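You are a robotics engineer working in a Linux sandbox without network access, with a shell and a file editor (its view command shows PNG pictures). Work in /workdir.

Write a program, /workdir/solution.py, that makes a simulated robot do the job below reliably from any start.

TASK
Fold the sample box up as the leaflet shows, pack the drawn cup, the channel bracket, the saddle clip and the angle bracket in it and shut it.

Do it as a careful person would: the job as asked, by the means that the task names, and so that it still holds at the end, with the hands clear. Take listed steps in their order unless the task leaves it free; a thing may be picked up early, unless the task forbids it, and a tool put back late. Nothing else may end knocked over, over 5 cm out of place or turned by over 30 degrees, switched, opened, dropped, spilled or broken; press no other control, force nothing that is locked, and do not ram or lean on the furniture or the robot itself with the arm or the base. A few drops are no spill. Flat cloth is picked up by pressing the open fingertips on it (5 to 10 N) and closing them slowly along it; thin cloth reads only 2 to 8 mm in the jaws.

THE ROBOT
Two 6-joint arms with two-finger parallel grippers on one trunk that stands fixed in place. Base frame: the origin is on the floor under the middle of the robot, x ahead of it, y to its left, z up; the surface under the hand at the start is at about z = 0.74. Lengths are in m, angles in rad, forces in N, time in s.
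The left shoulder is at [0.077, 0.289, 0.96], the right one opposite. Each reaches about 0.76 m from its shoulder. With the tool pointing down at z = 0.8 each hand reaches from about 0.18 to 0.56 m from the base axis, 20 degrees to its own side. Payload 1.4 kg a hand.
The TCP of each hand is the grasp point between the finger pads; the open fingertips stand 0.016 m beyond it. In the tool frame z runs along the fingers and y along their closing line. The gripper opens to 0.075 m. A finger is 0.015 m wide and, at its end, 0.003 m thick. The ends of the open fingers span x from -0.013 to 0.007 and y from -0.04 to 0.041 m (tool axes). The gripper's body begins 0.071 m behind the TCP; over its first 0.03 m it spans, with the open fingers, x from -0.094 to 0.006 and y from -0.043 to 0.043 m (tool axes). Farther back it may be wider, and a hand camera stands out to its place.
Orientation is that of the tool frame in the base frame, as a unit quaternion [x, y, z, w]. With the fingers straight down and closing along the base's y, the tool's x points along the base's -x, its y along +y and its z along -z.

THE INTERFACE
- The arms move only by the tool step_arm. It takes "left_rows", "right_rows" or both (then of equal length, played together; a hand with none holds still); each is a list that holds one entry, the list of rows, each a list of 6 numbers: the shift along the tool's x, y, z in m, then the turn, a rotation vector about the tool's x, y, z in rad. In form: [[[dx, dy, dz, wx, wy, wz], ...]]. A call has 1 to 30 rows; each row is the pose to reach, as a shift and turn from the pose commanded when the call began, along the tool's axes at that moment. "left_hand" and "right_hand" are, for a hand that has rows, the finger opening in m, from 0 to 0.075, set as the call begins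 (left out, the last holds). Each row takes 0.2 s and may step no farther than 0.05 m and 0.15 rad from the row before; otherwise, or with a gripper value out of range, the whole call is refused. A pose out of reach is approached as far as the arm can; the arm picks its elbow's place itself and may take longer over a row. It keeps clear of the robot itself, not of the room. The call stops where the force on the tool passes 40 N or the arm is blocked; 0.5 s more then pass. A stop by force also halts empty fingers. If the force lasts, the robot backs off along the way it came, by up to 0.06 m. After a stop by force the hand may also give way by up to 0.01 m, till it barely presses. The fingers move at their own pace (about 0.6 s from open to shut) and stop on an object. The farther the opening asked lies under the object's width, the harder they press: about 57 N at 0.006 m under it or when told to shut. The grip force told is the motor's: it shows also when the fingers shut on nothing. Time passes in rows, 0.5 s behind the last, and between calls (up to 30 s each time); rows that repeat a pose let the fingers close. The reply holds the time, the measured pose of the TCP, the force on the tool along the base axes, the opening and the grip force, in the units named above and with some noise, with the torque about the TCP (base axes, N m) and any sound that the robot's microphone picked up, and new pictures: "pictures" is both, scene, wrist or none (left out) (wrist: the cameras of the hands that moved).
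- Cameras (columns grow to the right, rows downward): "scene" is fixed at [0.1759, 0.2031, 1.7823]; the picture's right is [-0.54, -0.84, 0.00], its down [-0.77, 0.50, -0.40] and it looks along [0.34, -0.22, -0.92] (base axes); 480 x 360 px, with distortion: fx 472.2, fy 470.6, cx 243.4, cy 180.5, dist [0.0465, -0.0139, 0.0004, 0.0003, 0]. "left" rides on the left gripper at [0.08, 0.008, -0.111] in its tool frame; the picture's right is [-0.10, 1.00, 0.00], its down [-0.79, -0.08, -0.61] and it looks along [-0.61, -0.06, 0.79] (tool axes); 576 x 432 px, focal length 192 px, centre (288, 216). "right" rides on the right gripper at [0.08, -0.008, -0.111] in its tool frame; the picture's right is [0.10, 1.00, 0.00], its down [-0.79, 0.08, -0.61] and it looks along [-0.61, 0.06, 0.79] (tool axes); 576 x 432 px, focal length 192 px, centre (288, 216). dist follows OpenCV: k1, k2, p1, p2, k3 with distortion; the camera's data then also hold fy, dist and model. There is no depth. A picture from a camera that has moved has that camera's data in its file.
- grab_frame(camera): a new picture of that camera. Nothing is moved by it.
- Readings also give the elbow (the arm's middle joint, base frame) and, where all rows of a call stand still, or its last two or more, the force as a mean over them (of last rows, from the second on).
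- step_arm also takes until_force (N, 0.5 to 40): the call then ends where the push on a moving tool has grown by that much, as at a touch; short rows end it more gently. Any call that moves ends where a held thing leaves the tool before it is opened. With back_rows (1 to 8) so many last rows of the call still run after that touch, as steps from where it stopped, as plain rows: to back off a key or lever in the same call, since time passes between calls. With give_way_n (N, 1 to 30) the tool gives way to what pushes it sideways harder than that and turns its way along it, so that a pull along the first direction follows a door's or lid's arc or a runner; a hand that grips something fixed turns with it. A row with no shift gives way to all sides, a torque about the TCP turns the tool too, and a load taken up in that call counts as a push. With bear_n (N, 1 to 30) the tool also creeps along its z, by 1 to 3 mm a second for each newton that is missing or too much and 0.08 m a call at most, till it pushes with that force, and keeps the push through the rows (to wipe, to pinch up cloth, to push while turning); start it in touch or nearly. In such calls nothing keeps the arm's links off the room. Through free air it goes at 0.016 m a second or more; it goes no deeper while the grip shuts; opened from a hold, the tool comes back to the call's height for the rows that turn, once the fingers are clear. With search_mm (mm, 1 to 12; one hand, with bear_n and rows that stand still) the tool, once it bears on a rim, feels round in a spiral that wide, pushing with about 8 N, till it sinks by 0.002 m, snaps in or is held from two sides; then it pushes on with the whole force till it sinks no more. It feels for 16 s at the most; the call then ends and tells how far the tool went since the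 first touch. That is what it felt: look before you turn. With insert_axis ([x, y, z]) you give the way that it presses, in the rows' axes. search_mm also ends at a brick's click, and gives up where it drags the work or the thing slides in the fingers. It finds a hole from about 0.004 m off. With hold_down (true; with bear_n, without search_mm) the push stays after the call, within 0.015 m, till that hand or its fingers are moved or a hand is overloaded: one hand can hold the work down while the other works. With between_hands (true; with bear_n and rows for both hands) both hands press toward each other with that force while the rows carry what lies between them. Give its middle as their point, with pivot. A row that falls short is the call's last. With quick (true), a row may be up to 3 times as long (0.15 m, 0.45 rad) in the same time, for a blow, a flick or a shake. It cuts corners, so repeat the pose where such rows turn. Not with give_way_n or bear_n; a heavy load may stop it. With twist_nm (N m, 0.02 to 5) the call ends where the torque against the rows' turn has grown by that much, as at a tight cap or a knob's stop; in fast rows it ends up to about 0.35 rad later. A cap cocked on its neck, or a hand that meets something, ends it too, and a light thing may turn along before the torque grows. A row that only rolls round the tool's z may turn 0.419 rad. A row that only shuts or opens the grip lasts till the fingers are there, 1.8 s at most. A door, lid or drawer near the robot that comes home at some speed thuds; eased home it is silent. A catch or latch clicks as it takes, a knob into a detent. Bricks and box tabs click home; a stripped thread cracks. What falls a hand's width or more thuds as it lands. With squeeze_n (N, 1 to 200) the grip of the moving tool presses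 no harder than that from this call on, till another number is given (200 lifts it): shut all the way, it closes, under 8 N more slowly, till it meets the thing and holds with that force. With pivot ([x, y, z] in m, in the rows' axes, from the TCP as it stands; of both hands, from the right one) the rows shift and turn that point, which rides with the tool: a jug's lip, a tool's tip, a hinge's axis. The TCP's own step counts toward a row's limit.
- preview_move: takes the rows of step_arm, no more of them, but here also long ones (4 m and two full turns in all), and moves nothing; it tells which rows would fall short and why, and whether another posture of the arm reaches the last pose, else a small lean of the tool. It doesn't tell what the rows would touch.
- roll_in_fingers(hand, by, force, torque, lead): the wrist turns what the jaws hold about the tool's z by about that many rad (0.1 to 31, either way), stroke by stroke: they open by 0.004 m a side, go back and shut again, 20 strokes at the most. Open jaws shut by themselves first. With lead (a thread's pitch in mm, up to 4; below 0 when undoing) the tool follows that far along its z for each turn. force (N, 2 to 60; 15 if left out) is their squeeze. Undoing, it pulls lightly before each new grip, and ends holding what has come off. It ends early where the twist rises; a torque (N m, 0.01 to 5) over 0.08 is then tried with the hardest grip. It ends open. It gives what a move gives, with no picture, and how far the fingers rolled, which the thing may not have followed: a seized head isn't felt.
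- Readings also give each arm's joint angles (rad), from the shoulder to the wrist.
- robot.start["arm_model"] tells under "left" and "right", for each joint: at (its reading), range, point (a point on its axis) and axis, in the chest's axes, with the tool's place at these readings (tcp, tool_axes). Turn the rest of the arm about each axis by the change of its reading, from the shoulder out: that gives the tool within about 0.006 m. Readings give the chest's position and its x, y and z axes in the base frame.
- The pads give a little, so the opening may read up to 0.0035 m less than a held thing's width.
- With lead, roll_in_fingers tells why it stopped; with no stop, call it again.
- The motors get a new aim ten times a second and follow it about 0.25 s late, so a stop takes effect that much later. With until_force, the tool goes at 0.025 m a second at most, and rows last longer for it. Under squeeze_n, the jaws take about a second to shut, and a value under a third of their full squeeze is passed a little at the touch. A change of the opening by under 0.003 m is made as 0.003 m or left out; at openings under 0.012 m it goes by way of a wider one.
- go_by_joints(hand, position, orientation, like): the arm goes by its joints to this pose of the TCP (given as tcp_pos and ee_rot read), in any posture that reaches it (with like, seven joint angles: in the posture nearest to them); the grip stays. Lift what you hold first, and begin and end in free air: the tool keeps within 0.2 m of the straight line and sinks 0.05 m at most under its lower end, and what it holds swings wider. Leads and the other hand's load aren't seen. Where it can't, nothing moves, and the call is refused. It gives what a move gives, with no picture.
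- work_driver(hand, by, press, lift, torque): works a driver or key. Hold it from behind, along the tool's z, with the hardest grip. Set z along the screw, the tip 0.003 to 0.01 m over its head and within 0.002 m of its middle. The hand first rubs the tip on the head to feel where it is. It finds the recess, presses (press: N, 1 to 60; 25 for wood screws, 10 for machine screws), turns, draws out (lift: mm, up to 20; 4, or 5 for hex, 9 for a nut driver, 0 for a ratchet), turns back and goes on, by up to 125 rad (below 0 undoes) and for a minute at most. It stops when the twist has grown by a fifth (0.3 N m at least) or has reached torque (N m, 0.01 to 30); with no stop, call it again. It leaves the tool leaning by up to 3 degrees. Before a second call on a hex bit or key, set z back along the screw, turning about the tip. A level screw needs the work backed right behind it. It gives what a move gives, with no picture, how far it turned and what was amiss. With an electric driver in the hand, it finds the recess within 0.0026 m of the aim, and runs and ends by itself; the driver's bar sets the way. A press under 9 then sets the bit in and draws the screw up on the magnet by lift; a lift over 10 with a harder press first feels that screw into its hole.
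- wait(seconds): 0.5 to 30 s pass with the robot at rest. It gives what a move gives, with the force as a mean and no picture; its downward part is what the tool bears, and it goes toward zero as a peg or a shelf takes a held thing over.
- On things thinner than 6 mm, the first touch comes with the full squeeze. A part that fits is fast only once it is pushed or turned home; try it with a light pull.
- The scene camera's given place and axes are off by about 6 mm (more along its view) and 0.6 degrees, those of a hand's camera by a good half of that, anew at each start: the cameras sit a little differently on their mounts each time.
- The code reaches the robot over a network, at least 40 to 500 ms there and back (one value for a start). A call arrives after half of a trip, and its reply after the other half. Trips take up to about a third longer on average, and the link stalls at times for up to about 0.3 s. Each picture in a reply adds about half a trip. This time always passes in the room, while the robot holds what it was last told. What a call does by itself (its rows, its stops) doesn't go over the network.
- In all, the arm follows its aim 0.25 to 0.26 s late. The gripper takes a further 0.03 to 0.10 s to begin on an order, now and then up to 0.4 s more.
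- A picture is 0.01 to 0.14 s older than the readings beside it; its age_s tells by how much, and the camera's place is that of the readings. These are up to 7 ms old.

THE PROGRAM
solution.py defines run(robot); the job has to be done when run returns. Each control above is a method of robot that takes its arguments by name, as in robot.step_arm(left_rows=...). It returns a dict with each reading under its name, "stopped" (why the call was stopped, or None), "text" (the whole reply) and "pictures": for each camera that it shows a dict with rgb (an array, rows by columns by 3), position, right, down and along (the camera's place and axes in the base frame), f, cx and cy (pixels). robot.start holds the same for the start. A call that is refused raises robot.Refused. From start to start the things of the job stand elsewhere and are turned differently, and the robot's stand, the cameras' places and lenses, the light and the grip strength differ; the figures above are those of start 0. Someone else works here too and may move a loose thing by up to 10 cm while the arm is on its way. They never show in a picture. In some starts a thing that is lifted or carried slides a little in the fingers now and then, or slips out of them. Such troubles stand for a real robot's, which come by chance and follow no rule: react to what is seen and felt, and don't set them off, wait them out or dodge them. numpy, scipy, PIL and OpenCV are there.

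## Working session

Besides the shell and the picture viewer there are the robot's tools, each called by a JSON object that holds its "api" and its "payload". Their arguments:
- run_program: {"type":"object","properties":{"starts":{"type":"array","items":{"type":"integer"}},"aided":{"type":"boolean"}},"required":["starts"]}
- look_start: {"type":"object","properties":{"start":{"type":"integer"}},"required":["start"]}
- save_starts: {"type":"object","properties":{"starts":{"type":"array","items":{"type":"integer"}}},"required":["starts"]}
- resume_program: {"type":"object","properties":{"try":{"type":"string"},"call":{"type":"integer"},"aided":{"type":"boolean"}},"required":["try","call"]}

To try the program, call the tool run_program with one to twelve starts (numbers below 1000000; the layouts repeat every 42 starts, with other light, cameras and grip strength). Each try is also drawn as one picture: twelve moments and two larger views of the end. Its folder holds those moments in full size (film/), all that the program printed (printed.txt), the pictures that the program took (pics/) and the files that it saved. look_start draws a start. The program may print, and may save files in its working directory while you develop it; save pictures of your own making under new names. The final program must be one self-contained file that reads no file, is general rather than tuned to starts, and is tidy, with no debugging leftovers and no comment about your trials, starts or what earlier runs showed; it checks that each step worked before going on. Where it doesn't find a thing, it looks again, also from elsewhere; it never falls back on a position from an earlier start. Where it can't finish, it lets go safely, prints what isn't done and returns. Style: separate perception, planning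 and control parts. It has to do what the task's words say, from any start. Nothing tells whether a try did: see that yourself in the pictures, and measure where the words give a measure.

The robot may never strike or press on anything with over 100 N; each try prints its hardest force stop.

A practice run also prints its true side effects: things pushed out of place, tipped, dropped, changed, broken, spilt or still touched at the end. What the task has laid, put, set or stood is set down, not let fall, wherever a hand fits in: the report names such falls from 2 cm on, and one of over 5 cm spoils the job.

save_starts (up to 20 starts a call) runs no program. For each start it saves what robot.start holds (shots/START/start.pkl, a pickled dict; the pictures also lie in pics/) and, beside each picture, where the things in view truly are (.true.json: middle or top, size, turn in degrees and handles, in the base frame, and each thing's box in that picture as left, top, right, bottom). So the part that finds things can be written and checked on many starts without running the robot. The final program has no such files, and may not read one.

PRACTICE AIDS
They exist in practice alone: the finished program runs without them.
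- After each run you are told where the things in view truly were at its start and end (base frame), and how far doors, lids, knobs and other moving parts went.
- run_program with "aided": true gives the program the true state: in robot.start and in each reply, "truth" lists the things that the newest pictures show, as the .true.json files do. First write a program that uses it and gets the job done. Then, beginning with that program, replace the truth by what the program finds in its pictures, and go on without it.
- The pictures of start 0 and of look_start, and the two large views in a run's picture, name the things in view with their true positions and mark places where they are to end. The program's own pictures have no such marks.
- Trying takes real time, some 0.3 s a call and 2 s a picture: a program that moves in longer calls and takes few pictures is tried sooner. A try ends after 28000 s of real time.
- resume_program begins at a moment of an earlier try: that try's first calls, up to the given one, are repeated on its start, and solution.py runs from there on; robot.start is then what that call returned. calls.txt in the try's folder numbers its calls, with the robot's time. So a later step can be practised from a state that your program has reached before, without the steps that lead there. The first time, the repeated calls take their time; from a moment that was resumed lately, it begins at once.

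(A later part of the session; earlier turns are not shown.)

```bash
cd /workdir; cat src/s9a_moves.py
```

```text
# ======================================================================================== control: moves on card and parts

class Crease:
    """A crease as a hand works on it: a point of it, the way out over the flat panel, and the way along it to the hand's camera."""
    SITES = {'inner': ((-12, -139.4), (0, -1), (-1, 0), 46.6, 0), 'front': ((-5, -81.6), (0, -1), (-1, 0), 51, 0),
             'back': ((-15, 81.6), (0, 1), (-1, 0), 51.1, 12), 'flap': ((-12, 285.7), (0, 1), (-1, 0), 42.8, 0)}
    for end, s in ENDS.items():
        SITES.update({end + ' side': ((s * 86.6, -55), (s, 0), (0, -1), 51, 10), end + ' wing': ((s * 82.1, 249), (s, 0), (0, 1), 42.9, 12),
                      end + ' front ear': ((s * 86.6, -78.2), (s, 0), (0, -1), 51, 0), end + ' back ear': ((s * 86.6, 78.2), (s, 0), (0, 1), 51, 0)})

    def __init__(self, box, name):
        origin, outward, along, self.length, self.lean = self.SITES[name]
        self.origin, self.outward, self.along = box.at(*origin, 1.5), box.way(*outward, 0), box.way(*along, 0)

    def way(self, angle):
        return self.outward * np.cos(rad(angle)) + UP * np.sin(rad(angle))

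    def at(self, reach, angle=0, height=0):
        return self.origin + (self.way(angle) * reach + UP * height) / 1000

    def polar(self, place):
        """The angle and the reach of a place, as at() takes them."""
        out, up = (place - self.origin) @ self.outward, (place - self.origin) @ UP
        return 90 - np.degrees(np.arctan2(out, up)), 1000 * np.hypot(out, up)

    def tool(self, tilt):
        return frame(-self.way(90 + tilt) * np.cos(rad(self.lean)) - self.along * np.sin(rad(self.lean)), self.along)

    def fingertip(self, gap, outer):
        """The lowest corner of the finger on the panel's side of the hand, or of the other one."""
        return np.array([0.004 * (self.lean > 0), np.sign(self.tool(0)[:, 1] @ self.outward) * (gap if outer else -gap) / 2, TIP[2]])

    def beyond(self, wall, bend, reach):
        """A place on the outer face of the panel that follows this crease's wall, when the two are bent against each other."""
        return self.at(self.length, wall) + (reach * self.way(wall + bend) + 1.5 * self.way(wall + bend - 90)) / 1000

    def on_inner(self, wall, bend, reach):
        """The same for the inner wall, which follows the front wall by way of the rim."""
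        return self.beyond(wall, bend, reach) + 0.0068 * self.way(wall + bend / 2)


def press(arm, p, R, force):
    """Comes down on a place and bears on it."""
    arm.move((p + 0.01 * UP, R))
    arm.settle()
    arm.move((p, R), (p, R, force), step=0.008, hold=1)


def drag(rig, strokes):
    """Presses both hands' closed fingertips on the flat blank and takes it along."""
    down = -9 * UP
    rig.move({arm: [(start + 0.02 * UP, R), (start, R), (start, R, down)] for arm, (start, _, R) in strokes.items()}, step=0.01, hold=1)
    pulls = {arm: down + 5 * unit(end - start) for arm, (start, end, _) in strokes.items()}
    rig.move({arm: [(start, R, pulls[arm]), (end, R, pulls[arm])] for arm, (start, end, R) in strokes.items()}, step=0.012, hold=1)
    ends = {arm: (np.r_[arm.pose()[0][:2], end[2]], R) for arm, (_, end, R) in strokes.items()}
    rig.move({arm: [(p, R, down), (p, R), (p + 0.06 * UP, R)] for arm, (p, R) in ends.items()})


def wall_pose(box, name, height=0):
    """The pose for pinching the front wall or the far side from above."""
    return box.at(*{'front': (0, -78.2), 'far side': (86.6, -10)}[name], 36 + height), Crease(box, name).tool(0)


def slide(arm, box, name, goal):
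    """Pinches a standing wall and slides the box to the goal by it."""
    arm.move(wall_pose(box, name, 40), wall_pose(box, name), gap=0.035, step=0.015)
    arm.settle()
    arm.move(gap=0.0, squeeze_n=30, hold=6)
    arm.move(*[wall_pose(box.towards(goal, share), name) for share in np.linspace(0, 1, 5)], step=0.015, turn=0.05, hold=1)
    arm.settle()
    arm.move(gap=0.035, squeeze_n=200, hold=2)
    arm.rise(0.06)


def stroke(arm, crease, angle, behind, tilt):
    """One fingertip holds the card down behind the crease; the other hooks the flat panel's cut edge, and the hand tips it up.

    Tells whether the edge stayed on the finger.
    """
    gap = min(FULL_GAP, (crease.length + behind + 7) / 1000)
    p, level, tipped, force = crease.at(-behind, 0, 1.5), crease.tool(tilt), crease.tool(angle), -25 * UP
    arm.use_point(crease.fingertip(gap, outer=False))
    arm.move((p + 0.02 * UP, level), gap=gap)
    arm.anchor()
    press(arm, p, level, force)
    arm.move(gap=0.02, squeeze_n=12, hold=5)
    arm.point = crease.fingertip(max(arm.opening, gap - 0.01), outer=False)
    arm.move((p, level, force - 3 * crease.outward), (p, tipped, force - 3 * crease.outward), turn=0.05, hold=8)
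    hooked = arm.opening > 0.036
    arm.move((p, tipped), (p + 0.007 * UP, tipped), (p + 0.03 * UP, tipped), gap=gap, step=0.012)
    return hooked


def loosen(arm, crease, angles, behind):
    """Strokes a flat panel up to each of the angles, after which its edge stays clear of the table."""
    for angle in angles:
        if not any(stroke(arm, crease, angle, behind, tilt) for tilt in (-3.2, -4.8, -2)):
            raise Trouble('the finger slips off the edge of the card')


def push_over(arm, crease, start, top):
    """Gets a fingertip under a raised panel's edge and pushes it far past upright, so that it springs back to about upright."""
    gap, R, length = (crease.length + 8) / 1000, crease.tool(0), crease.length
    height = length * np.sin(rad(start))

    def tip(angle):
        depth = np.clip(height - 4, 0 if angle < 60 else 10, 12)
        return (crease.at(length, angle, -depth) if angle < 90 else crease.at(length - depth, angle)) + 0.0015 * crease.way(angle - 90)

    arm.use_point(crease.fingertip(gap, outer=True))
    arm.move((crease.at(length + 6, 0, 15 + height), R), gap=gap, squeeze_n=200)
    arm.move((tip(start) + 0.006 * crease.outward, R), step=0.01)
    arm.settle()
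    onward = 0.0
    for i, angle in enumerate([start, *np.arange(start + 10, 76, 12)]):
        onward += 2.5 * (i == 1)
        arm.move((tip(angle), R, onward * crease.way(angle + 90) - np.interp(angle, (20, 70), (7, 2)) * crease.way(angle)), step=0.006)
        onward = np.clip(onward + 0.8 * arm.lack(crease.way(angle + 90))[0] * (i > 0), 0, 8)
    onward, inward, radius, aim, dwell = max(onward, 3), 2.0, length - 10, None, 0
    for _ in range(20):
        now, reach = crease.polar(arm.pose()[0])
        dwell += now > top - 3 or dwell > 0
        if dwell > 4:
            break
        onward = np.clip(onward + (0 if aim is None else np.clip(0.25 * (aim - now), -2, 1.8)), 0, 15)
        inward, aim = np.clip(inward + 0.3 * (reach - radius), -5, 5), min(now + 12, top)
        arm.move((crease.at(radius, aim), R, onward * crease.way(now + 96) - inward * crease.way(now)), step=0.006, hold=3 * (dwell > 0))
    arm.move(*[(tip(angle) + 0.006 * crease.way(angle - 90), R) for angle in np.arange(top, 65, -12)], step=0.012)
    arm.rise(0.03)


def ear_pose(box, name, angle, side=88, height=0, turn=None):
    """The pose for pinching an ear from above. The hand is turned to suit the ear's fold, or else by turn."""
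    crease, s = Crease(box, name), ENDS[name.split()[0]]

    def way(fold):
        return crease.along * np.cos(rad(fold)) + crease.way(side + 90) * np.sin(rad(fold))

    return crease.at(34 + height, side) + way(angle) * (0.038 + 0.006 * s), frame(-crease.way(88), s * way(angle if turn is None else turn))


def ear_range(arm, box, name, top):
    """The first and the last fold up to top at which the wrist can follow an ear."""
    within = [angle for angle in np.arange(top, max(0, box.folds[name]) - 2, -2)[::-1] if arm.slack(*ear_pose(box, name, angle)) > 0.02]
    if len(within) < 10:
        raise Trouble(f'the {name} is out of reach')
    return within[0], within[-1]


def turn_ear(arm, box, name, top):
    """Pinches an ear and turns it far in, so that it springs back to about square."""
    now, side = box.folds[name], box.folds[name.split()[0] + ' side']
    first, last = ear_range(arm, box, name, top)
    arm.move(ear_pose(box, name, now, side, 35, first), gap=0.04, squeeze_n=200)
    arm.move(ear_pose(box, name, now, side, 0, first), step=0.015)
    arm.move(ear_pose(box, name, first, side), gap=0.0, hold=3)
    arm.move(*[ear_pose(box, name, angle) for angle in np.linspace(first, last, 21)], turn=0.14)
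    arm.rig.wait(5)
    arm.move(*[ear_pose(box, name, angle) for angle in np.linspace(last, 95, 8)], turn=0.14)
    arm.move(gap=0.024, hold=1)
    arm.move(ear_pose(box, name, 95, height=45))


class FrontLift:
    """Lifts the front wall by the inner wall's edge with the outer fingertip. Folds are (wall, bend of the inner wall against it)."""
    GAP, TILT = 0.06, -10

    def __init__(self, arm, box, depth):
        self.arm, self.crease = arm, Crease(box, 'front')
        self.R, self.start = self.crease.tool(self.TILT), (box.folds['front'], box.folds['rim'] + box.folds['inner'])
        self.depth = min(depth, self.edge(*self.start)[2] - TABLE - 0.0015)

    def edge(self, wall, bend):
        return self.crease.on_inner(wall, bend, 46.6)

    def tip(self, wall, bend):
        if wall + bend < 90 + self.TILT:
            return self.edge(wall, bend) - self.depth * self.crease.way(90 + self.TILT)
        return self.crease.on_inner(wall, bend, 46.6 - 1000 * self.depth)

    def lift(self, *stages):
        arm, crease, way = self.arm, self.crease, [np.array(self.start)]
        arm.use_point(crease.fingertip(self.GAP, outer=True))
        arm.move((self.edge(*self.start) + 0.012 * crease.outward + 0.025 * UP, self.R), gap=self.GAP, squeeze_n=200)
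        arm.move((self.tip(*self.start) + 0.007 * crease.outward, self.R), step=0.01)
        arm.settle()
        for stage in stages:
            way += list(np.linspace(way[-1], stage, 2 + int(abs(sum(stage) - sum(way[-1])) / 16))[1:])
        onward = inward = 0.0
        for i, folds in enumerate(way + way[-1:]):
            low = sum(folds) < 45
            out = unit(self.edge(*folds) - crease.origin) if low else crease.way(sum(folds))
            ahead = np.cross(np.cross(crease.outward, UP), out)
            onward, inward = onward + 1.2 * (i == 1), 4.5 if low else inward
            arm.move((self.tip(*folds), self.R, onward * ahead - inward * out), step=0.006)
            more = (arm.lack(ahead)[0] * (i > 0), 0) if low else arm.lack(ahead, -out)
            onward, inward = np.clip(onward + 0.8 * more[0], 0, 9), np.clip(inward + 0.8 * more[1], -6, 8)

    def begin(self):
        """A first lift, after which the edge stands high enough for a deeper hold."""
        self.lift((35, 35))
        self.arm.rig.wait(3)
        self.arm.move(*[(self.tip(angle, angle) + 0.008 * self.crease.way(2 * angle - 90), self.R) for angle in np.linspace(35, 16, 6)], step=0.015)
        self.arm.move((self.arm.goal[0] + 0.04 * UP + 0.02 * self.crease.outward, self.R))

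    def crease_rim(self):
        """Stands the wall up, then bends the inner wall over with a push close to the rim, so that the wall's top crease gives too."""
        self.lift((55, 25), (88, 22))
        arm, crease, top = self.arm, self.crease, self.crease.at(51, 90)
        force, aim = 3.0, None
        for _ in range(12):
            lever = arm.pose()[0] - top
            now = np.degrees(np.arctan2(-lever @ crease.outward, lever[2]))
            if now > 88:
                break
            if aim is not None:
                force = np.clip(force + (2 if now < aim - 12 else 0.7 if now < aim - 6 else -0.7 if now > aim + 3 else 0), 0, 11)
            aim = min(max(now, 0) + 18, 95)
            arm.move((top + 0.019 * crease.way(90 + aim), self.R, force * crease.way(np.interp(now, (0, 30, 72, 78), (183, 212, 277, 283)))), step=0.006, hold=1)
        arm.rig.wait(3)
        arm.move(*[(arm.goal[0] + up * UP + out * crease.outward, self.R) for up, out in ((0.01, 0), (0.03, 0.02), (0.05, 0.07))], step=0.012)


def roll_over(arm, box):
    """The inner fingertip pushes the inner wall over and down while the outer one backs the front wall.

    Then both pinch the walls flat and slide down them, which draws the tabs into their slots.
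    """
    crease, wall, bend = Crease(box, 'front'), box.folds['front'], box.folds['rim'] + box.folds['inner']
    tilt, gap, forces = np.interp(bend, (65, 100), (-12, -30)), 0.036, np.array([2.0, 0.0])
    R, upright = crease.tool(tilt), crease.tool(0)

    def push(reach, height, R, **options):
        arm.move((crease.at(reach, 0, height), R, -forces @ (UP, crease.outward)), step=0.005, **options)
        forces[:] = np.clip(forces + 0.8 * arm.lack(-UP, -crease.outward) * (1, height < 40), (0, -2), (14, 6))

    way = [crease.on_inner(*folds, 24) for folds in ((wall, bend), (wall / 2 + 45, bend + 10), (88, max(bend + 20, 75)))]
    start = way[0] + 0.018 * crease.way(wall + bend - 90)
    arm.use_point(crease.fingertip(gap, outer=False))
    arm.move((start + 0.03 * UP, R), (start, R), gap=gap, squeeze_n=200, step=0.015)
    arm.move(*[(p, R) for p in way], step=0.008)
    arm.use_point(crease.fingertip(gap, outer=True))
    for i, height in enumerate([*np.linspace(np.clip(box.local(arm.goal[0])[2] - 4, 24, 56), 24, 5), 24]):
        push(2.5, height, crease.tool(min(0, tilt + 12 + 9 * i)))
    if arm.pose()[0][2] > TABLE + 0.04:
        raise Trouble('the inner wall does not go down')
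    for gap, height in ((0.026, 20), (0.016, 16)):
        arm.point = crease.fingertip(gap, outer=True)
        push(1.5, height, upright, gap=gap, hold=2)
    arm.use_point(TIP)
    for _ in range(3):
        arm.move((crease.at(-2, 0, 16), crease.tool(-8)), gap=0.0, turn=0.035, hold=2)
        arm.move((crease.at(-3.4, 0, 16), upright), turn=0.05, hold=1)
        if arm.opening < 0.011:
            break
    arm.move(gap=0.0, squeeze_n=12, hold=3)
    for force in (10, 15, 20, 25) * (0.005 < arm.opening < 0.013):
        arm.move((crease.at(-3.4, 0, 7), upright, -force * UP), step=0.005, hold=2)
        if arm.pose()[0][2] < TABLE + 0.009:
            break
    arm.move((arm.pose()[0], upright, -4 * UP), hold=1)
    arm.move(gap=0.03, squeeze_n=200, hold=2)
    arm.rise(0.08)


def press_rim(arm, box):
    """Pushes the rim down, harder and harder, until the tabs click."""
    p, R, clicks = box.at(0, -77.5, 54), box.tool((0, 0, -1), (-1, 0, 0)), arm.rig.clicks
    arm.move((p + 0.03 * UP, R), gap=0.0, squeeze_n=200, hold=1)
    press(arm, p, R, -10 * UP)
    for force in (18, 25, 30):
        arm.move((p, R, -force * UP), hold=5)
        if arm.rig.clicks > clicks + 1:
            break
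    arm.rise(0.04)


def wing_pose(box, angle, back=0):
    """The pose for pinching the near wing while the lid and the back wall stand at this angle."""
    crease = Crease(box, 'back')
    R = frame(-crease.way(90 + 0.2 * angle), crease.way(0.2 * angle))
    return crease.at(128, angle) + 0.063 * crease.along + 0.028 * crease.way(angle + 90) - R[:, 2] * back / 1000, R


def lift_by_wing(arm, box):
    """Swings the lid up by its wing, which turns between the fingers, so that it stays raised."""
    start = lid_slope(box)
    arm.move(wing_pose(box, start, 40), gap=0.035, squeeze_n=12)
    arm.move(wing_pose(box, start), step=0.015)
    arm.move(gap=0.0, hold=6)
    arm.move(*[wing_pose(box, angle) for angle in np.linspace(start, 80, 13)], step=0.02)
    arm.rig.wait(5)
    arm.move(*[wing_pose(box, angle) for angle in np.linspace(80, 44, 6)], step=0.02)
    arm.move(gap=0.03, squeeze_n=200, hold=2)
    arm.move(wing_pose(box, 44, 85))


def lid_slope(box):
    """How steeply the lid's far edge stands over the back wall's foot."""
    return box.folds['back'] + 0.75 * box.folds['lid']


def sweep_pose(box, wall, bend):
    """The pose in which the outer fingertip bears on the lid from behind."""
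    crease = Crease(box, 'back')
    if wall + bend < 85:
        return crease.beyond(wall, bend, 153) + 0.001 * crease.outward - 0.016 * crease.way(85), crease.tool(-5)
    return crease.beyond(wall, bend, 137), crease.tool(-5)


def sweep_folds(box, last):
    """The back wall's and the lid's folds on the way up from how they stand now."""
    start = np.array([box.folds['back'], box.folds['lid']])
    upright = (90, np.clip(start[1], 0, last))
    return [*np.linspace(start, upright, 2 + int(max(90 - start[0], 0) / 13)), *np.linspace(upright, (90, last), 4)[1:]]


def sweep(arm, box, last):
    """Pushes the lid up from behind until the back wall stands and the lid leans in by the last angle."""
    crease, folds = Crease(box, 'back'), sweep_folds(box, last)
    p, R = sweep_pose(box, *folds[0])
    arm.move((p + 0.016 * crease.outward + 0.04 * UP, R), (p + 0.012 * crease.outward - 0.005 * UP, R), step=0.015)
    for wall, bend in folds:
        arm.move((*sweep_pose(box, wall, bend), crease.way(wall + bend + 90) - 2 * crease.way(wall + bend) * (wall + bend < 50)), step=0.012, hold=1)


def ease_back(arm, box, last):
    """After a sweep: lets the lid and the back wall spring back against the fingertip, and lifts off."""
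    outward = Crease(box, 'back').outward
    poses = [sweep_pose(box, *folds) for folds in ((90, last), (90, 0), (70, 8), (50, 8), (40, 6))]
    arm.move(*[(p + 0.008 * outward, R) for p, R in poses], step=0.015)
    arm.move((arm.goal[0] + 0.015 * outward + 0.04 * UP, arm.goal[1]), (arm.goal[0] + 0.015 * outward + 0.1 * UP, arm.goal[1]))


def straddle_pose(box, bend):
    """The open hand across the hinge: the outer fingertip backs the back wall, the other one lies on the lid and keeps it at this fold."""
    wall, lid = np.array([83.6, 38.6]), np.array([-np.sin(rad(bend)), np.cos(rad(bend))])
    hinge = np.array([81.6, 52.6]) + 1.5 * lid[::-1] * (1, -1) - wall
    across = hinge + lid * (np.sqrt((hinge @ lid) ** 2 - hinge @ hinge + 70 ** 2) - hinge @ lid)
    return box.at(0, *wall), box.tool((0, -across[1], across[0]), (-1, 0, 0))


def straddle(arm, box):
    """After a sweep: slides the hand down to the hinge without letting the lid go."""
    p, R = straddle_pose(box, 50)
    arm.move((arm.goal[0], R))
    arm.move(*[(p + box.way(0, back, up), R) for back, up in ((0.012, 0.022), (0.014, 0), (0.002, 0))], step=0.015)
    arm.move((*straddle_pose(box, 62), -2 * UP), turn=0.06)


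def tuck_pose(box, bend, reach, tilt, force=(0, 0, 0), height=0):
    """A place on the lid for the front hand's inner fingertip, with the force to push with."""
    crease = Crease(box, 'back')
    return crease.beyond(90, bend, reach) + height / 1000 * UP, crease.tool(tilt), box.way(*force)


def tuck_in(arm, backing, box):
    """One fingertip presses the lid down while the other bends the flap in, until the flap has entered; then the lid goes flat."""
    crease, p, R = Crease(box, 'back'), *straddle_pose(box, 42)
    arm.move(tuck_pose(box, 52, 138, 0), tuck_pose(box, 60, 138, 0, (0, 0, -0.5)), tuck_pose(box, 66, 136, 0, (0, 0, -1)), step=0.012)
    down = 1.0
    for bend, reach, tilt, pull in ((66, 116, 0, 0.5), (66, 100, 0, 2.5), (66, 87, 0, 5), (67, 86, 2, 7), (71, 86, 5, 7), (76, 86, 8, 7), (80, 87, 11, 6), (80, 87, 11, 4)):
        arm.rig.move({arm: [tuck_pose(box, bend, reach, tilt, (0, pull, -down))], backing: [(p, R, box.way(0, -0.9 * pull, 0))]}, step=0.008, hold=1)
        down = np.clip(down + 0.8 * arm.lack(-UP)[0], 1, 8)
    arm.point = crease.fingertip(FULL_GAP, outer=True)
    arm.rig.move({arm: [tuck_pose(box, 80, 88, 8, (0, 0, -2.5))], backing: [(p, R)]}, gaps={arm: FULL_GAP}, hold=2)
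    arm.move(tuck_pose(box, 84, 90, 0, (0, 0, -3)), tuck_pose(box, 90, 90, -8, (0, 0, -6)), hold=3)
    arm.move(tuck_pose(box, 90, 92, -8, height=20), tuck_pose(box, 90, 108, 0, height=65), tuck_pose(box, 90, 130, 0, height=145), step=0.015)
    backing.move((p + box.way(0, 0.05, 0.05), R), (p + box.way(0, 0.1, 0.1), R))


def take(grip):
    """Closes on a part and lifts it just clear. Tells whether the fingers hold something of its width."""
    arm = grip.arm
    arm.move(grip.pose(grip.part, 0.026), gap=grip.gap)
    arm.settle()
    arm.move(grip.pose(grip.part), step=0.01)
    arm.settle()
    arm.move(gap=0.0, squeeze_n=30, hold=7)
    if not -0.005 < arm.opening - grip.width < 0.005:
        arm.move(gap=grip.gap, hold=2)
        arm.rise(0.04)
        return False
    arm.loaded = True
    arm.move(grip.pose(grip.part, 0.012), step=0.008)
    return True


def set_down(grip, target):
    """Lowers the held part until it stands, lets go and rises."""
    arm = grip.arm
    press(arm, *grip.pose(target), -1.5 * UP)
    arm.loaded = False
    arm.move(grip.pose(target), gap=grip.width + 0.011, hold=3)
    arm.move(grip.pose(target, 0.025), step=0.01)
```

```bash
cd /workdir; cat src/s0_head.py src/s1_arm.py src/s2_box.py src/s7_control.py
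```

```text
"""Folds the sample box, packs the four sheet-metal parts in it and shuts it.

Models      the arm, the hand, the box and the parts as plain geometry
Perception  finds table, box and parts in the pictures, and calibrates the arms on the flat blank
Control     moves the soft arms to poses and pushes with set forces
Planning    chooses places, grips and paths
Job         the steps, each of which looks, acts and checks

Lengths are in m and angles in rad, except that places on the box are in mm and its folds in degrees.
"""
import itertools
import re
from functools import cached_property

import cv2
import numpy as np
from scipy.spatial.transform import Rotation

TABLE = 0.74
UP = np.array([0.0, 0.0, 1.0])
rad = np.radians


class Trouble(Exception):
    """A step did not come out as it should."""


def unit(v):
    return np.asarray(v, float) / np.linalg.norm(v)


def rotation(vector):
    return cv2.Rodrigues(np.asarray(vector, float))[0]


def turn_between(R0, R1):
    """Rotation vector, in the axes of R0, that leads to R1."""
    return Rotation.from_matrix(R0.T @ R1).as_rotvec()


def rx(a):
    return rotation((a, 0, 0))


def ry(a):
    return rotation((0, a, 0))


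def rz(a):
    return rotation((0, 0, a))


def frame(z, x):
    """Tool axes with the fingers along z and the camera's side as near to x as can be."""
    z = unit(z)
    x = unit(np.asarray(x, float) - z * np.dot(x, z))
    return np.column_stack([x, np.cross(z, x), z])


def heading(a):
    return np.array([np.cos(a), np.sin(a), 0.0])


def wrap(a, period=2 * np.pi):
    return (a + period / 2) % period - period / 2


# ======================================================================================== models: arm and hand

SIDE = {'left': 1, 'right': -1}
JOINT_LOW = np.array([-2.583, -1.536, 0.035, -1.536, 0.035, -2.059])
JOINT_HIGH = np.array([3.019, 2.059, 3.054, 1.536, 3.107, 2.059])
UPPER_ARM = 0.264
FOREARM = np.array([0.245, 0.0, 0.06])
WRIST = 0.074
HAND = np.array([0.044, 0.0, 0.1663])
TIP = np.array([0.0, 0.0, 0.016])
DOWN = frame((0, 0, -1), (-1, 0, 0))
FULL_GAP = 0.075


def shoulder(hand):
    return np.array([0.06, 0.3 * SIDE[hand], 0.96])


def from_shoulder(places):
    """How far places lie out from the nearer shoulder."""
    return np.hypot(places[..., 0] - shoulder('left')[0], abs(places[..., 1]) - shoulder('left')[1])


def ball_row(a, b, count, radius):
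    return [(*p, radius) for p in np.linspace(a, b, count)]


PALM_BALLS = np.array(ball_row((-0.044, 0, -0.182), (-0.044, 0, -0.11), 4, 0.032)
                      + [(x, y, -0.09, 0.018) for x in (-0.08, -0.056, -0.032, -0.008) for y in (-0.03, 0, 0.03)])
CAMERA_BALLS = np.array(ball_row((-0.005, 0, -0.138), (0.065, 0, -0.135), 5, 0.01) + [(0.09, 0, -0.133, 0.024)])
FINGER_BALLS = np.array([(-2, 1.5, -2, 2.5), (3, 1.5, -2, 2.5), (2, 2, -10, 4), (-7, 2, -10, 4), (0, 3, -20, 6), (-13, 3, -20, 6),
                         (-2, 6, -35, 8), (-15, 6, -35, 8), (-26, 4, -35, 7), (-4, 9, -52, 11), (-23, 9, -52, 11), (-42, 7, -52, 9),
                         (-7, 14, -71, 15), (-32, 14, -71, 15), (-57, 12, -71, 13), (-80, 10, -76, 12)]) / 1000


def hand_balls(tips, R, gap):
    """Spheres (x, y, z, radius) that cover a gripper whose fingertips are at tips; those of its camera come last."""
    finger = FINGER_BALLS + (0, gap / 2, 0, 0)
    balls = np.vstack([finger, finger * (1, -1, 1, 1), PALM_BALLS, CAMERA_BALLS])
    return np.c_[tips + balls[:, :3] @ R.T, balls[:, 3]]


def balls_apart(a, b):
    return (np.linalg.norm(a[:, None, :3] - b[None, :, :3], axis=2) - a[:, None, 3] - b[None, :, 3]).min()


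def trunk_gap(balls):
    """Room between the spheres and the shelf that carries the arms."""
    outside = np.maximum(abs(balls[:, :3] - (0.03, 0, 0.868)) - (0.13, 0.48, 0.025), 0)
    return (np.linalg.norm(outside, axis=1) - balls[:, 3]).min()


class Posture:
    """An arm at given joint angles: the TCP's pose p, R and each joint's pivot and axis."""

    def __init__(self, hand, q):
        s = SIDE[hand]
        turned = rz(-s * q[0])
        upper = turned @ ry(q[1])
        self.fore = upper @ ry(q[2] - np.pi / 2)
        self.wrist = self.fore @ ry(q[3] - np.pi / 2)
        leant = self.wrist @ rx(s * (q[4] - np.pi / 2))
        first = shoulder(hand) + 0.02 * turned[:, 0]
        elbow = first + UPPER_ARM * upper[:, 2]
        wrist = elbow + self.fore @ FOREARM
        cross = wrist - WRIST * self.wrist[:, 2]
        self.R = leant @ rz(s * q[5]) @ DOWN
        self.p = cross + self.R @ HAND
        self.pivots = np.array([shoulder(hand), first, elbow, wrist, cross, cross])
        self.axes = np.array([-s * UP, *[turned[:, 1]] * 3, s * self.wrist[:, 0], s * leant[:, 2]])

    def jacobian(self, place):
        """How a place that rides on the tool shifts, and the tool turns, with each joint."""
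        return np.vstack([np.cross(self.axes, place - self.pivots).T, self.axes.T])

    def weight_torque(self):
        torque = np.zeros(6)
        for mass, place, joints in ((1.225, self.pivots[2], 2), (0.725, self.pivots[3], 3), (0.635, self.pivots[4], 4),
                                    (0.7, self.p + self.R @ (-0.04, 0, -0.09), 6)):
            torque[:joints] -= 9.81 * mass * self.jacobian(place)[2, :joints]
        return torque

    def balls(self, gap):
        """Spheres that cover the arm from the elbow on."""
        _, _, elbow, wrist, cross, _ = self.pivots
        links = (ball_row(elbow + self.fore @ (0.02, 0, 0.06), wrist, 7, 0.04)
                 + ball_row(wrist - 0.012 * self.axes[3], wrist + 0.012 * self.axes[3], 2, 0.04)
                 + ball_row(wrist + self.wrist @ (0.045, 0, -0.03), cross + 0.062 * self.wrist[:, 0], 3, 0.036))
        return np.vstack([links, hand_balls(self.p + self.R @ TIP, self.R, gap)])


def joints_for(hand, p, R):
    """Joint angles for a pose of the TCP, and the slack (rad) that is left to the nearest limit: below 0 if out of reach."""
    s = SIDE[hand]
    cross = p - R @ HAND - shoulder(hand)
    yaw = np.arctan2(cross[1], cross[0])
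    M = rz(-yaw) @ R @ DOWN.T
    lean, pitch, roll = np.arcsin(np.clip(-M[1, 2], -1, 1)), np.arctan2(M[0, 2], M[2, 2]), np.arctan2(M[1, 0], M[1, 1])
    out, up = np.hypot(*cross[:2]) - 0.02 + WRIST * np.sin(pitch), cross[2] + WRIST * np.cos(pitch)
    span, fore = np.hypot(out, up), np.linalg.norm(FOREARM)
    bend = np.arccos(np.clip((span ** 2 - UPPER_ARM ** 2 - fore ** 2) / (2 * UPPER_ARM * fore), -1, 1))
    q1 = np.arctan2(out, up) - np.arctan2(fore * np.sin(bend), UPPER_ARM + fore * np.cos(bend))
    q2 = bend + np.arctan2(FOREARM[2], FOREARM[0])
    q = np.array([-s * yaw, q1, q2, pitch + np.pi - q1 - q2, s * lean + np.pi / 2, s * roll])
    return q, min((q - JOINT_LOW).min(), (JOINT_HIGH - q).min(), 10 * (UPPER_ARM + fore - span))


# ======================================================================================== models: box
# The box's axes: x leads away from the robot, y from the front wall to the lid, z up. With the lid on the robot's right they are mirrored.

CARD = 0.003
ENDS = {'near': -1, 'far': 1}


def cut_blank():
    """name: (parent, a point of the crease, its axis, outline counter-clockwise) for each panel of the flat blank."""
    def both_halves(*half):
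        return [*half, *[(-x, y) for x, y in half[::-1]]]

    panels = {'base': (None, (0, 0), (0, 0), both_halves((86.6, -81.6), (86.6, 81.6))),
              'front': ('base', (0, -81.6), (-1, 0), both_halves((86.6, -132.6), (86.6, -81.6))),
              'rim': ('front', (0, -132.6), (-1, 0), both_halves((83.4, -139.4), (83.4, -132.6))),
              'inner': ('rim', (0, -139.4), (-1, 0), both_halves((80.3, -186), (83.3, -139.4))),
              'back': ('base', (0, 81.6), (1, 0), both_halves((86.6, 81.6), (86.6, 132.7))),
              'lid': ('back', (0, 132.7), (1, 0), both_halves((82.1, 132.7), (82.1, 285.7))),
              'flap': ('lid', (0, 285.7), (1, 0), both_halves((77, 285.7), (65, 328.5)))}
    for end, s in ENDS.items():
        def half(*points):
            return [(s * x, y) for x, y in points][::s]

        side = end + ' side'
        panels[side] = ('base', (s * 86.6, 0), (0, -s), half((86.6, -78.2), (137.6, -78.2), (137.6, 78.2), (86.6, 78.2)))
        panels[end + ' front ear'] = (side, (0, -78.2), (-1, 0), half((89.6, -136.5), (125.5, -136.5), (135.5, -117), (135.5, -78.2), (89.6, -78.2)))
        panels[end + ' back ear'] = (side, (0, 78.2), (1, 0), half((89.6, 78.2), (135.5, 78.2), (135.5, 116), (125.5, 135.5), (89.6, 135.5)))
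        panels[end + ' wing'] = ('lid', (s * 82.1, 0), (0, -s),
                                 half((82.1, 139.5), (90, 140.5), (100, 147), (110, 159), (125, 186), (125, 263), (82.1, 279.5)))
    return panels


class Panel:
    def __init__(self, name, parent, pivot, axis, outline):
        self.name, self.parent = name, parent
        self.pivot, self.axis = np.array([*pivot, 0]) / 1000, np.array([*axis, 0.0])
        self.outline = np.array(outline, float) / 1000
        sides = np.roll(self.outline, -1, 0) - self.outline
        outward = np.c_[sides[:, 1], -sides[:, 0]] / np.linalg.norm(sides, axis=1)[:, None]
        self.normals = np.vstack([np.c_[outward, np.zeros(len(sides))], UP, -UP])
        self.limits = np.r_[(outward * self.outline).sum(1), CARD / 2, CARD / 2]

    def outside(self, points):
        """How far points, in the flat blank, lie outside the panel."""
        beyond = points @ self.normals.T - self.limits
        return np.hypot(np.maximum(beyond[:, :-2].max(1), 0), np.maximum(beyond[:, -2:].max(1), 0))


PANELS = [Panel(name, *entry) for name, entry in cut_blank().items()]
NUMBER = {panel.name: i for i, panel in enumerate(PANELS)}


def carried_by(name):
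    """Which panels turn with this panel's crease."""
    carried = np.zeros(len(PANELS), bool)
    for i, panel in enumerate(PANELS):
        carried[i] = panel.name == name or (panel.parent is not None and carried[NUMBER[panel.parent]])
    return carried


CARRIED = np.array([carried_by(panel.name) for panel in PANELS])


def sample_edges(step=0.005):
    """Points along all panel edges: place, outward way, panel, and whether the card is cut there rather than creased."""
    rows = []
    for i, panel in enumerate(PANELS):
        joined = [other for other in PANELS if other.parent == panel.name or other.name == panel.parent]
        for a, b, outward in zip(panel.outline, np.roll(panel.outline, -1, 0), panel.normals):
            count = max(1, int(np.linalg.norm(b - a) / step))
            for share in (np.arange(count) + 0.5) / count:
                place = np.r_[a + (b - a) * share, 0]
                on_tab = panel.name == 'inner' and place[1] < -0.185 and 0.031 < abs(place[0]) < 0.064
                creased = any(other.outside((place + 0.001 * outward)[None])[0] == 0 for other in joined)
                rows.append((place + 0.0033 * on_tab * outward, outward, i, not creased))
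    return [np.array(column) for column in zip(*rows)]


def sample_faces(step=0.008):
    grid = np.array([(x, y, 0) for x in np.arange(-0.14, 0.14, step) for y in np.arange(-0.19, 0.33, step)])
    within = np.array([panel.outside(grid) == 0 for panel in PANELS])
    return grid[within.any(0)], within.argmax(0)[within.any(0)]


EDGE_PLACE, EDGE_OUTWARD, EDGE_PANEL, EDGE_CUT = sample_edges()
FACE_PLACE, FACE_PANEL = sample_faces()


class Box:
    """The box as it stands: the middle of its base, its yaw, the side of its lid (1 left, -1 right) and its folds."""

    def __init__(self, middle, yaw, mirror, folds=None):
        self.middle, self.yaw, self.mirror = np.array([middle[0], middle[1], TABLE]), yaw, mirror
        self.folds = dict(folds or {panel.name: 0.0 for panel in PANELS})

    def changed(self, middle=None, yaw=None, folds=None):
        return Box(self.middle if middle is None else middle, self.yaw if yaw is None else yaw, self.mirror, {**self.folds, **(folds or {})})

    def towards(self, goal, share):
        return self.changed(self.middle + (goal.middle - self.middle) * share, self.yaw + (goal.yaw - self.yaw) * share)

    @property
    def axes(self):
        return rz(self.yaw) * (1, self.mirror, 1)

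    def at(self, x, y, z):
        return self.middle + self.way(x, y, z) / 1000

    def way(self, x, y, z):
        return self.axes @ (x, y, z)

    def tool(self, z, x):
        return frame(self.way(*z), self.way(*x))

    def local(self, place):
        return (place - self.middle) @ self.axes * 1000

    @cached_property
    def frames(self):
        """For each panel the matrix and shift that take it from the flat blank to its place in the room."""
        turns, shifts = [self.axes], [self.at(0, 0, 1.5)]
        for panel in PANELS[1:]:
            parent = NUMBER[panel.parent]
            turns.append(turns[parent] @ rotation(panel.axis * rad(self.folds[panel.name])))
            shifts.append(shifts[parent] + (turns[parent] - turns[-1]) @ panel.pivot)
        return np.array(turns), np.array(shifts)

    def faces(self):
        turns, shifts = self.frames
        return np.einsum('nij,nj->ni', turns[FACE_PANEL], FACE_PLACE) + shifts[FACE_PANEL]

    def gap_to(self, balls):
        """The room between spheres and the panels round the base."""
        gaps = [(panel.outside((balls[:, :3] - shift) @ turn) - balls[:, 3]).min() for panel, turn, shift in zip(PANELS, *self.frames)]
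        return min(gaps[1:])

    @property
    def is_shut(self):
        return min(self.folds['back'], self.folds['lid']) > 85

    def holds(self, part):
        x, y, _ = self.local(part.middle)
        return abs(x) < 80 and abs(y) < 75 and self.folds['front'] > 70

    def first_hit(self, eye, rays):
        """For each ray the distance, in ray lengths, and the number of the first panel that it meets (-1 for none)."""
        depth, which = np.full(len(rays), np.inf), np.full(len(rays), -1)
        for i, (panel, turn, shift) in enumerate(zip(PANELS, *self.frames)):
            normals = panel.normals @ turn.T
            slope = normals @ rays.T + 1e-12
            crossing = (panel.limits - normals @ (eye - shift))[:, None] / slope
            enter, leave = np.where(slope < 0, crossing, -np.inf).max(0), np.where(slope > 0, crossing, np.inf).min(0)
            hit = (0 < enter) & (enter < leave) & (enter < depth)
            depth[hit], which[hit] = enter[hit], i
        return depth, which


# ======================================================================================== control

JOINT_LAG = np.array([0.004, 0.013, 0.010, 0.009, 0.008, 0.007])
JOINT_STIFFNESS = np.array([80.0, 80, 80, 10, 10, 10])
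COMMAND_LOW, COMMAND_HIGH = np.maximum(JOINT_LOW + 0.01, (-9, -9, 0.38, -9, -9, -9)), JOINT_HIGH - 0.01
NO_FORCE = np.zeros(3)


class Stopped(Trouble):
    """The robot ended a move before its last row."""


class Rig:
    """Both arms and the newest readings."""

    def __init__(self, robot, calibration):
        self.robot, self.calibration, self.reading = robot, calibration, robot.start
        self.arms, self.clicks = {hand: Arm(self, hand) for hand in SIDE}, 0

    def call(self, control, **arguments):
        reply = getattr(self.robot, control)(**arguments)
        self.clicks += str(reply.get('heard')).count('click')
        self.reading = {**self.reading, **reply}
        for hand, arm in self.arms.items():
            arm.adrift |= hand + ' hand out of reach' in reply['text']
        return self.reading

    def wait(self, seconds):
        self.call('wait', seconds=seconds)

    def move(self, ways, step=0.035, turn=0.11, gaps=None, hold=0, **options):
        """Moves arms together through their waypoints, {arm: [(place, axes) or (place, axes, force), ...]}."""
        paths = {arm: arm.path(way, step, turn) for arm, way in ways.items()}
        length = max(map(len, paths.values())) + hold
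        aims = [{arm: arm.aim(*path[min(i, len(path) - 1)]) for arm, path in paths.items()} for i in range(length)]
        options.update({arm.hand + '_hand': float(gap) for arm, gap in (gaps or {}).items()})
        while aims:
            aims = self.play(within_row_limits(aims), options)
            options = {}

    def play(self, aims, options):
        """Commands the first of the poses, [{arm: (place, axes)}, ...], in one call. Gives those that are left."""
        rows, kept = aims[:20], {arm: arm.command for arm in self.arms.values()}
        for arm in rows[0]:
            (p0, R0), arm.command = arm.command, rows[-1][arm]
            options[arm.hand + '_rows'] = [[np.r_[(p - p0) @ R0, turn_between(R0, R)].tolist() for p, R in (row[arm] for row in rows)]]
        reply = self.call('step_arm', **options)
        if not reply['stopped']:
            return aims[20:]
        row = re.search(r'stopped in row (\d+).*left the tool', reply['text'])
        if row and not any(arm.loaded for arm in kept):
            # Card that slides out of the fingers is no reason to stop, but the stop has made both arms slack.
            for arm in kept:
                arm.command, arm.adrift = arm.read_pose(), True
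            return [{**kept, **aim} for aim in aims[int(row[1]) - 1:]]
        for arm in kept:
            arm.take_reading()
        raise Stopped(reply['stopped'])


def within_row_limits(aims):
    """Puts poses in between wherever one lies too far from the one before."""
    rows = [{arm: arm.command for arm in aims[0]}]
    for aim in aims:
        last = rows[-1]
        strides = {arm: (p - last[arm][0], turn_between(last[arm][1], R)) for arm, (p, R) in aim.items()}
        count = 1 + int(max(max(np.linalg.norm(shift) / 0.048, np.linalg.norm(spin) / 0.14) for shift, spin in strides.values()))
        rows += [{arm: (last[arm][0] + shift * k / count, last[arm][1] @ rotation(spin * k / count)) for arm, (shift, spin) in strides.items()}
                 for k in range(1, count + 1)]
    return rows[1:]


class Arm:
    """One soft arm. Its goal is the place of a chosen point of the hand, the tool's axes and the force to push with there.

    The commands lead the goal by the joints' friction and by what the joints give under that force.
    """

    def __init__(self, rig, hand):
        self.rig, self.hand, self.point = rig, hand, TIP
        self.wobble = np.zeros(6)
        self.take_reading()

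    def read_pose(self):
        reading = self.rig.reading
        return np.array(reading[self.hand + '_tcp_pos']), Rotation.from_quat(reading[self.hand + '_ee_rot']).as_matrix()

    def take_reading(self):
        self.command, self.loaded = self.read_pose(), False
        self.drift, self.trim, self.adrift = np.zeros(6), np.zeros(6), True
        self.goal, self.q_goal = (*self.pose(), NO_FORCE), self.joints

    @property
    def other(self):
        return next(arm for arm in self.rig.arms.values() if arm is not self)

    @property
    def joints(self):
        return np.delete(self.rig.reading[self.hand + '_joint angles'], 2)

    @property
    def opening(self):
        return self.rig.reading[self.hand + '_finger_gap']

    def joint_error(self, q):
        return self.rig.calibration.joint_error(self.hand, q, self.drift) + self.wobble

    def posture(self):
        return Posture(self.hand, self.joints + self.joint_error(self.joints))

    def pose(self):
        posture = self.posture()
        return posture.p + posture.R @ self.point, posture.R

    def balls(self):
        return self.posture().balls(self.opening)

    def slack(self, p, R):
        """How far (rad) the joints stay from their limits with the chosen point at p."""
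        q, slack = joints_for(self.hand, p - R @ self.point, R)
        q = q - self.joint_error(q)
        return min(slack, (q - COMMAND_LOW).min(), (COMMAND_HIGH - q).min())

    def use_point(self, point):
        p, R, force = self.goal
        self.goal, self.point = (p + R @ (point - self.point), R, force), np.asarray(point, float)

    def path(self, way, step, turn):
        path = [self.goal]
        for p, R, *push in way:
            (p0, R0, force0), force = path[-1], np.asarray(push[0], float) if push else NO_FORCE
            spin = turn_between(R0, R)
            count = 1 + int(0.999 * max(np.linalg.norm(p - p0) / step, np.linalg.norm(spin) / turn, np.linalg.norm(force - force0) / 3))
            path += [(p0 + (p - p0) * k, R0 @ rotation(spin * k), force0 + (force - force0) * k) for k in np.arange(1, count + 1) / count]
        return path[1:]

    def aim(self, p, R, force):
        """Takes this as the goal and gives the pose to command for it."""
        q = joints_for(self.hand, p - R @ self.point, R)[0]
        give = Posture(self.hand, q).jacobian(p)[:3].T @ force / JOINT_STIFFNESS
        self.drift = np.clip(self.drift + (q - self.joint_error(q) - self.q_goal) / 0.003, -1, 1)
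        q = np.clip(q - self.joint_error(q), COMMAND_LOW, COMMAND_HIGH)
        self.goal, self.q_goal = (p, R, force), q
        command = Posture(self.hand, np.clip(q + JOINT_LAG * self.drift + self.trim + give, COMMAND_LOW, COMMAND_HIGH))
        return command.p, command.R

    def move(self, *way, gap=None, **options):
        self.rig.move({self: way or [self.goal]}, gaps=None if gap is None else {self: gap}, **options)

    def rise(self, height, **options):
        """Stops pushing, then goes straight up."""
        p, R, _ = self.goal
        self.move((p, R), (p + UP * height, R), **options)

    def settle(self):
        """In free air: works off what friction has left of the way to the goal."""
        for _ in range(3):
            if np.linalg.norm(self.pose()[0] - self.goal[0]) < 0.0012:
                break
            miss = self.q_goal - self.joints
            clear = abs(miss) > 0.0012
            self.trim = self.trim + np.where(clear & (miss * self.drift > 0) & (abs(self.drift) > 0.9), miss, 0)
            self.drift = np.where(clear, np.sign(miss), self.drift)
            self.move()
        self.trim = self.trim * 0.5

    def lack(self, *ways):
        """The further force along each of these ways that would bring the chosen point to its goal."""
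        place, ways = self.pose()[0], np.array(ways)
        jacobian = ways @ self.posture().jacobian(place)[:3]
        return np.linalg.solve(jacobian / JOINT_STIFFNESS @ jacobian.T, ways @ (self.goal[0] - place))

    def anchor(self):
        """In free air: after rows that fell short, commands a pose outright, so that the next rows start from a known one."""
        p, R = self.command
        self.trim = np.zeros(6)
        if self.adrift:
            try:
                self.rig.call('go_by_joints', hand=self.hand, position=p.tolist(), orientation=Rotation.from_matrix(R).as_quat().tolist())
                self.adrift = False
            except self.rig.robot.Refused:
                pass
```

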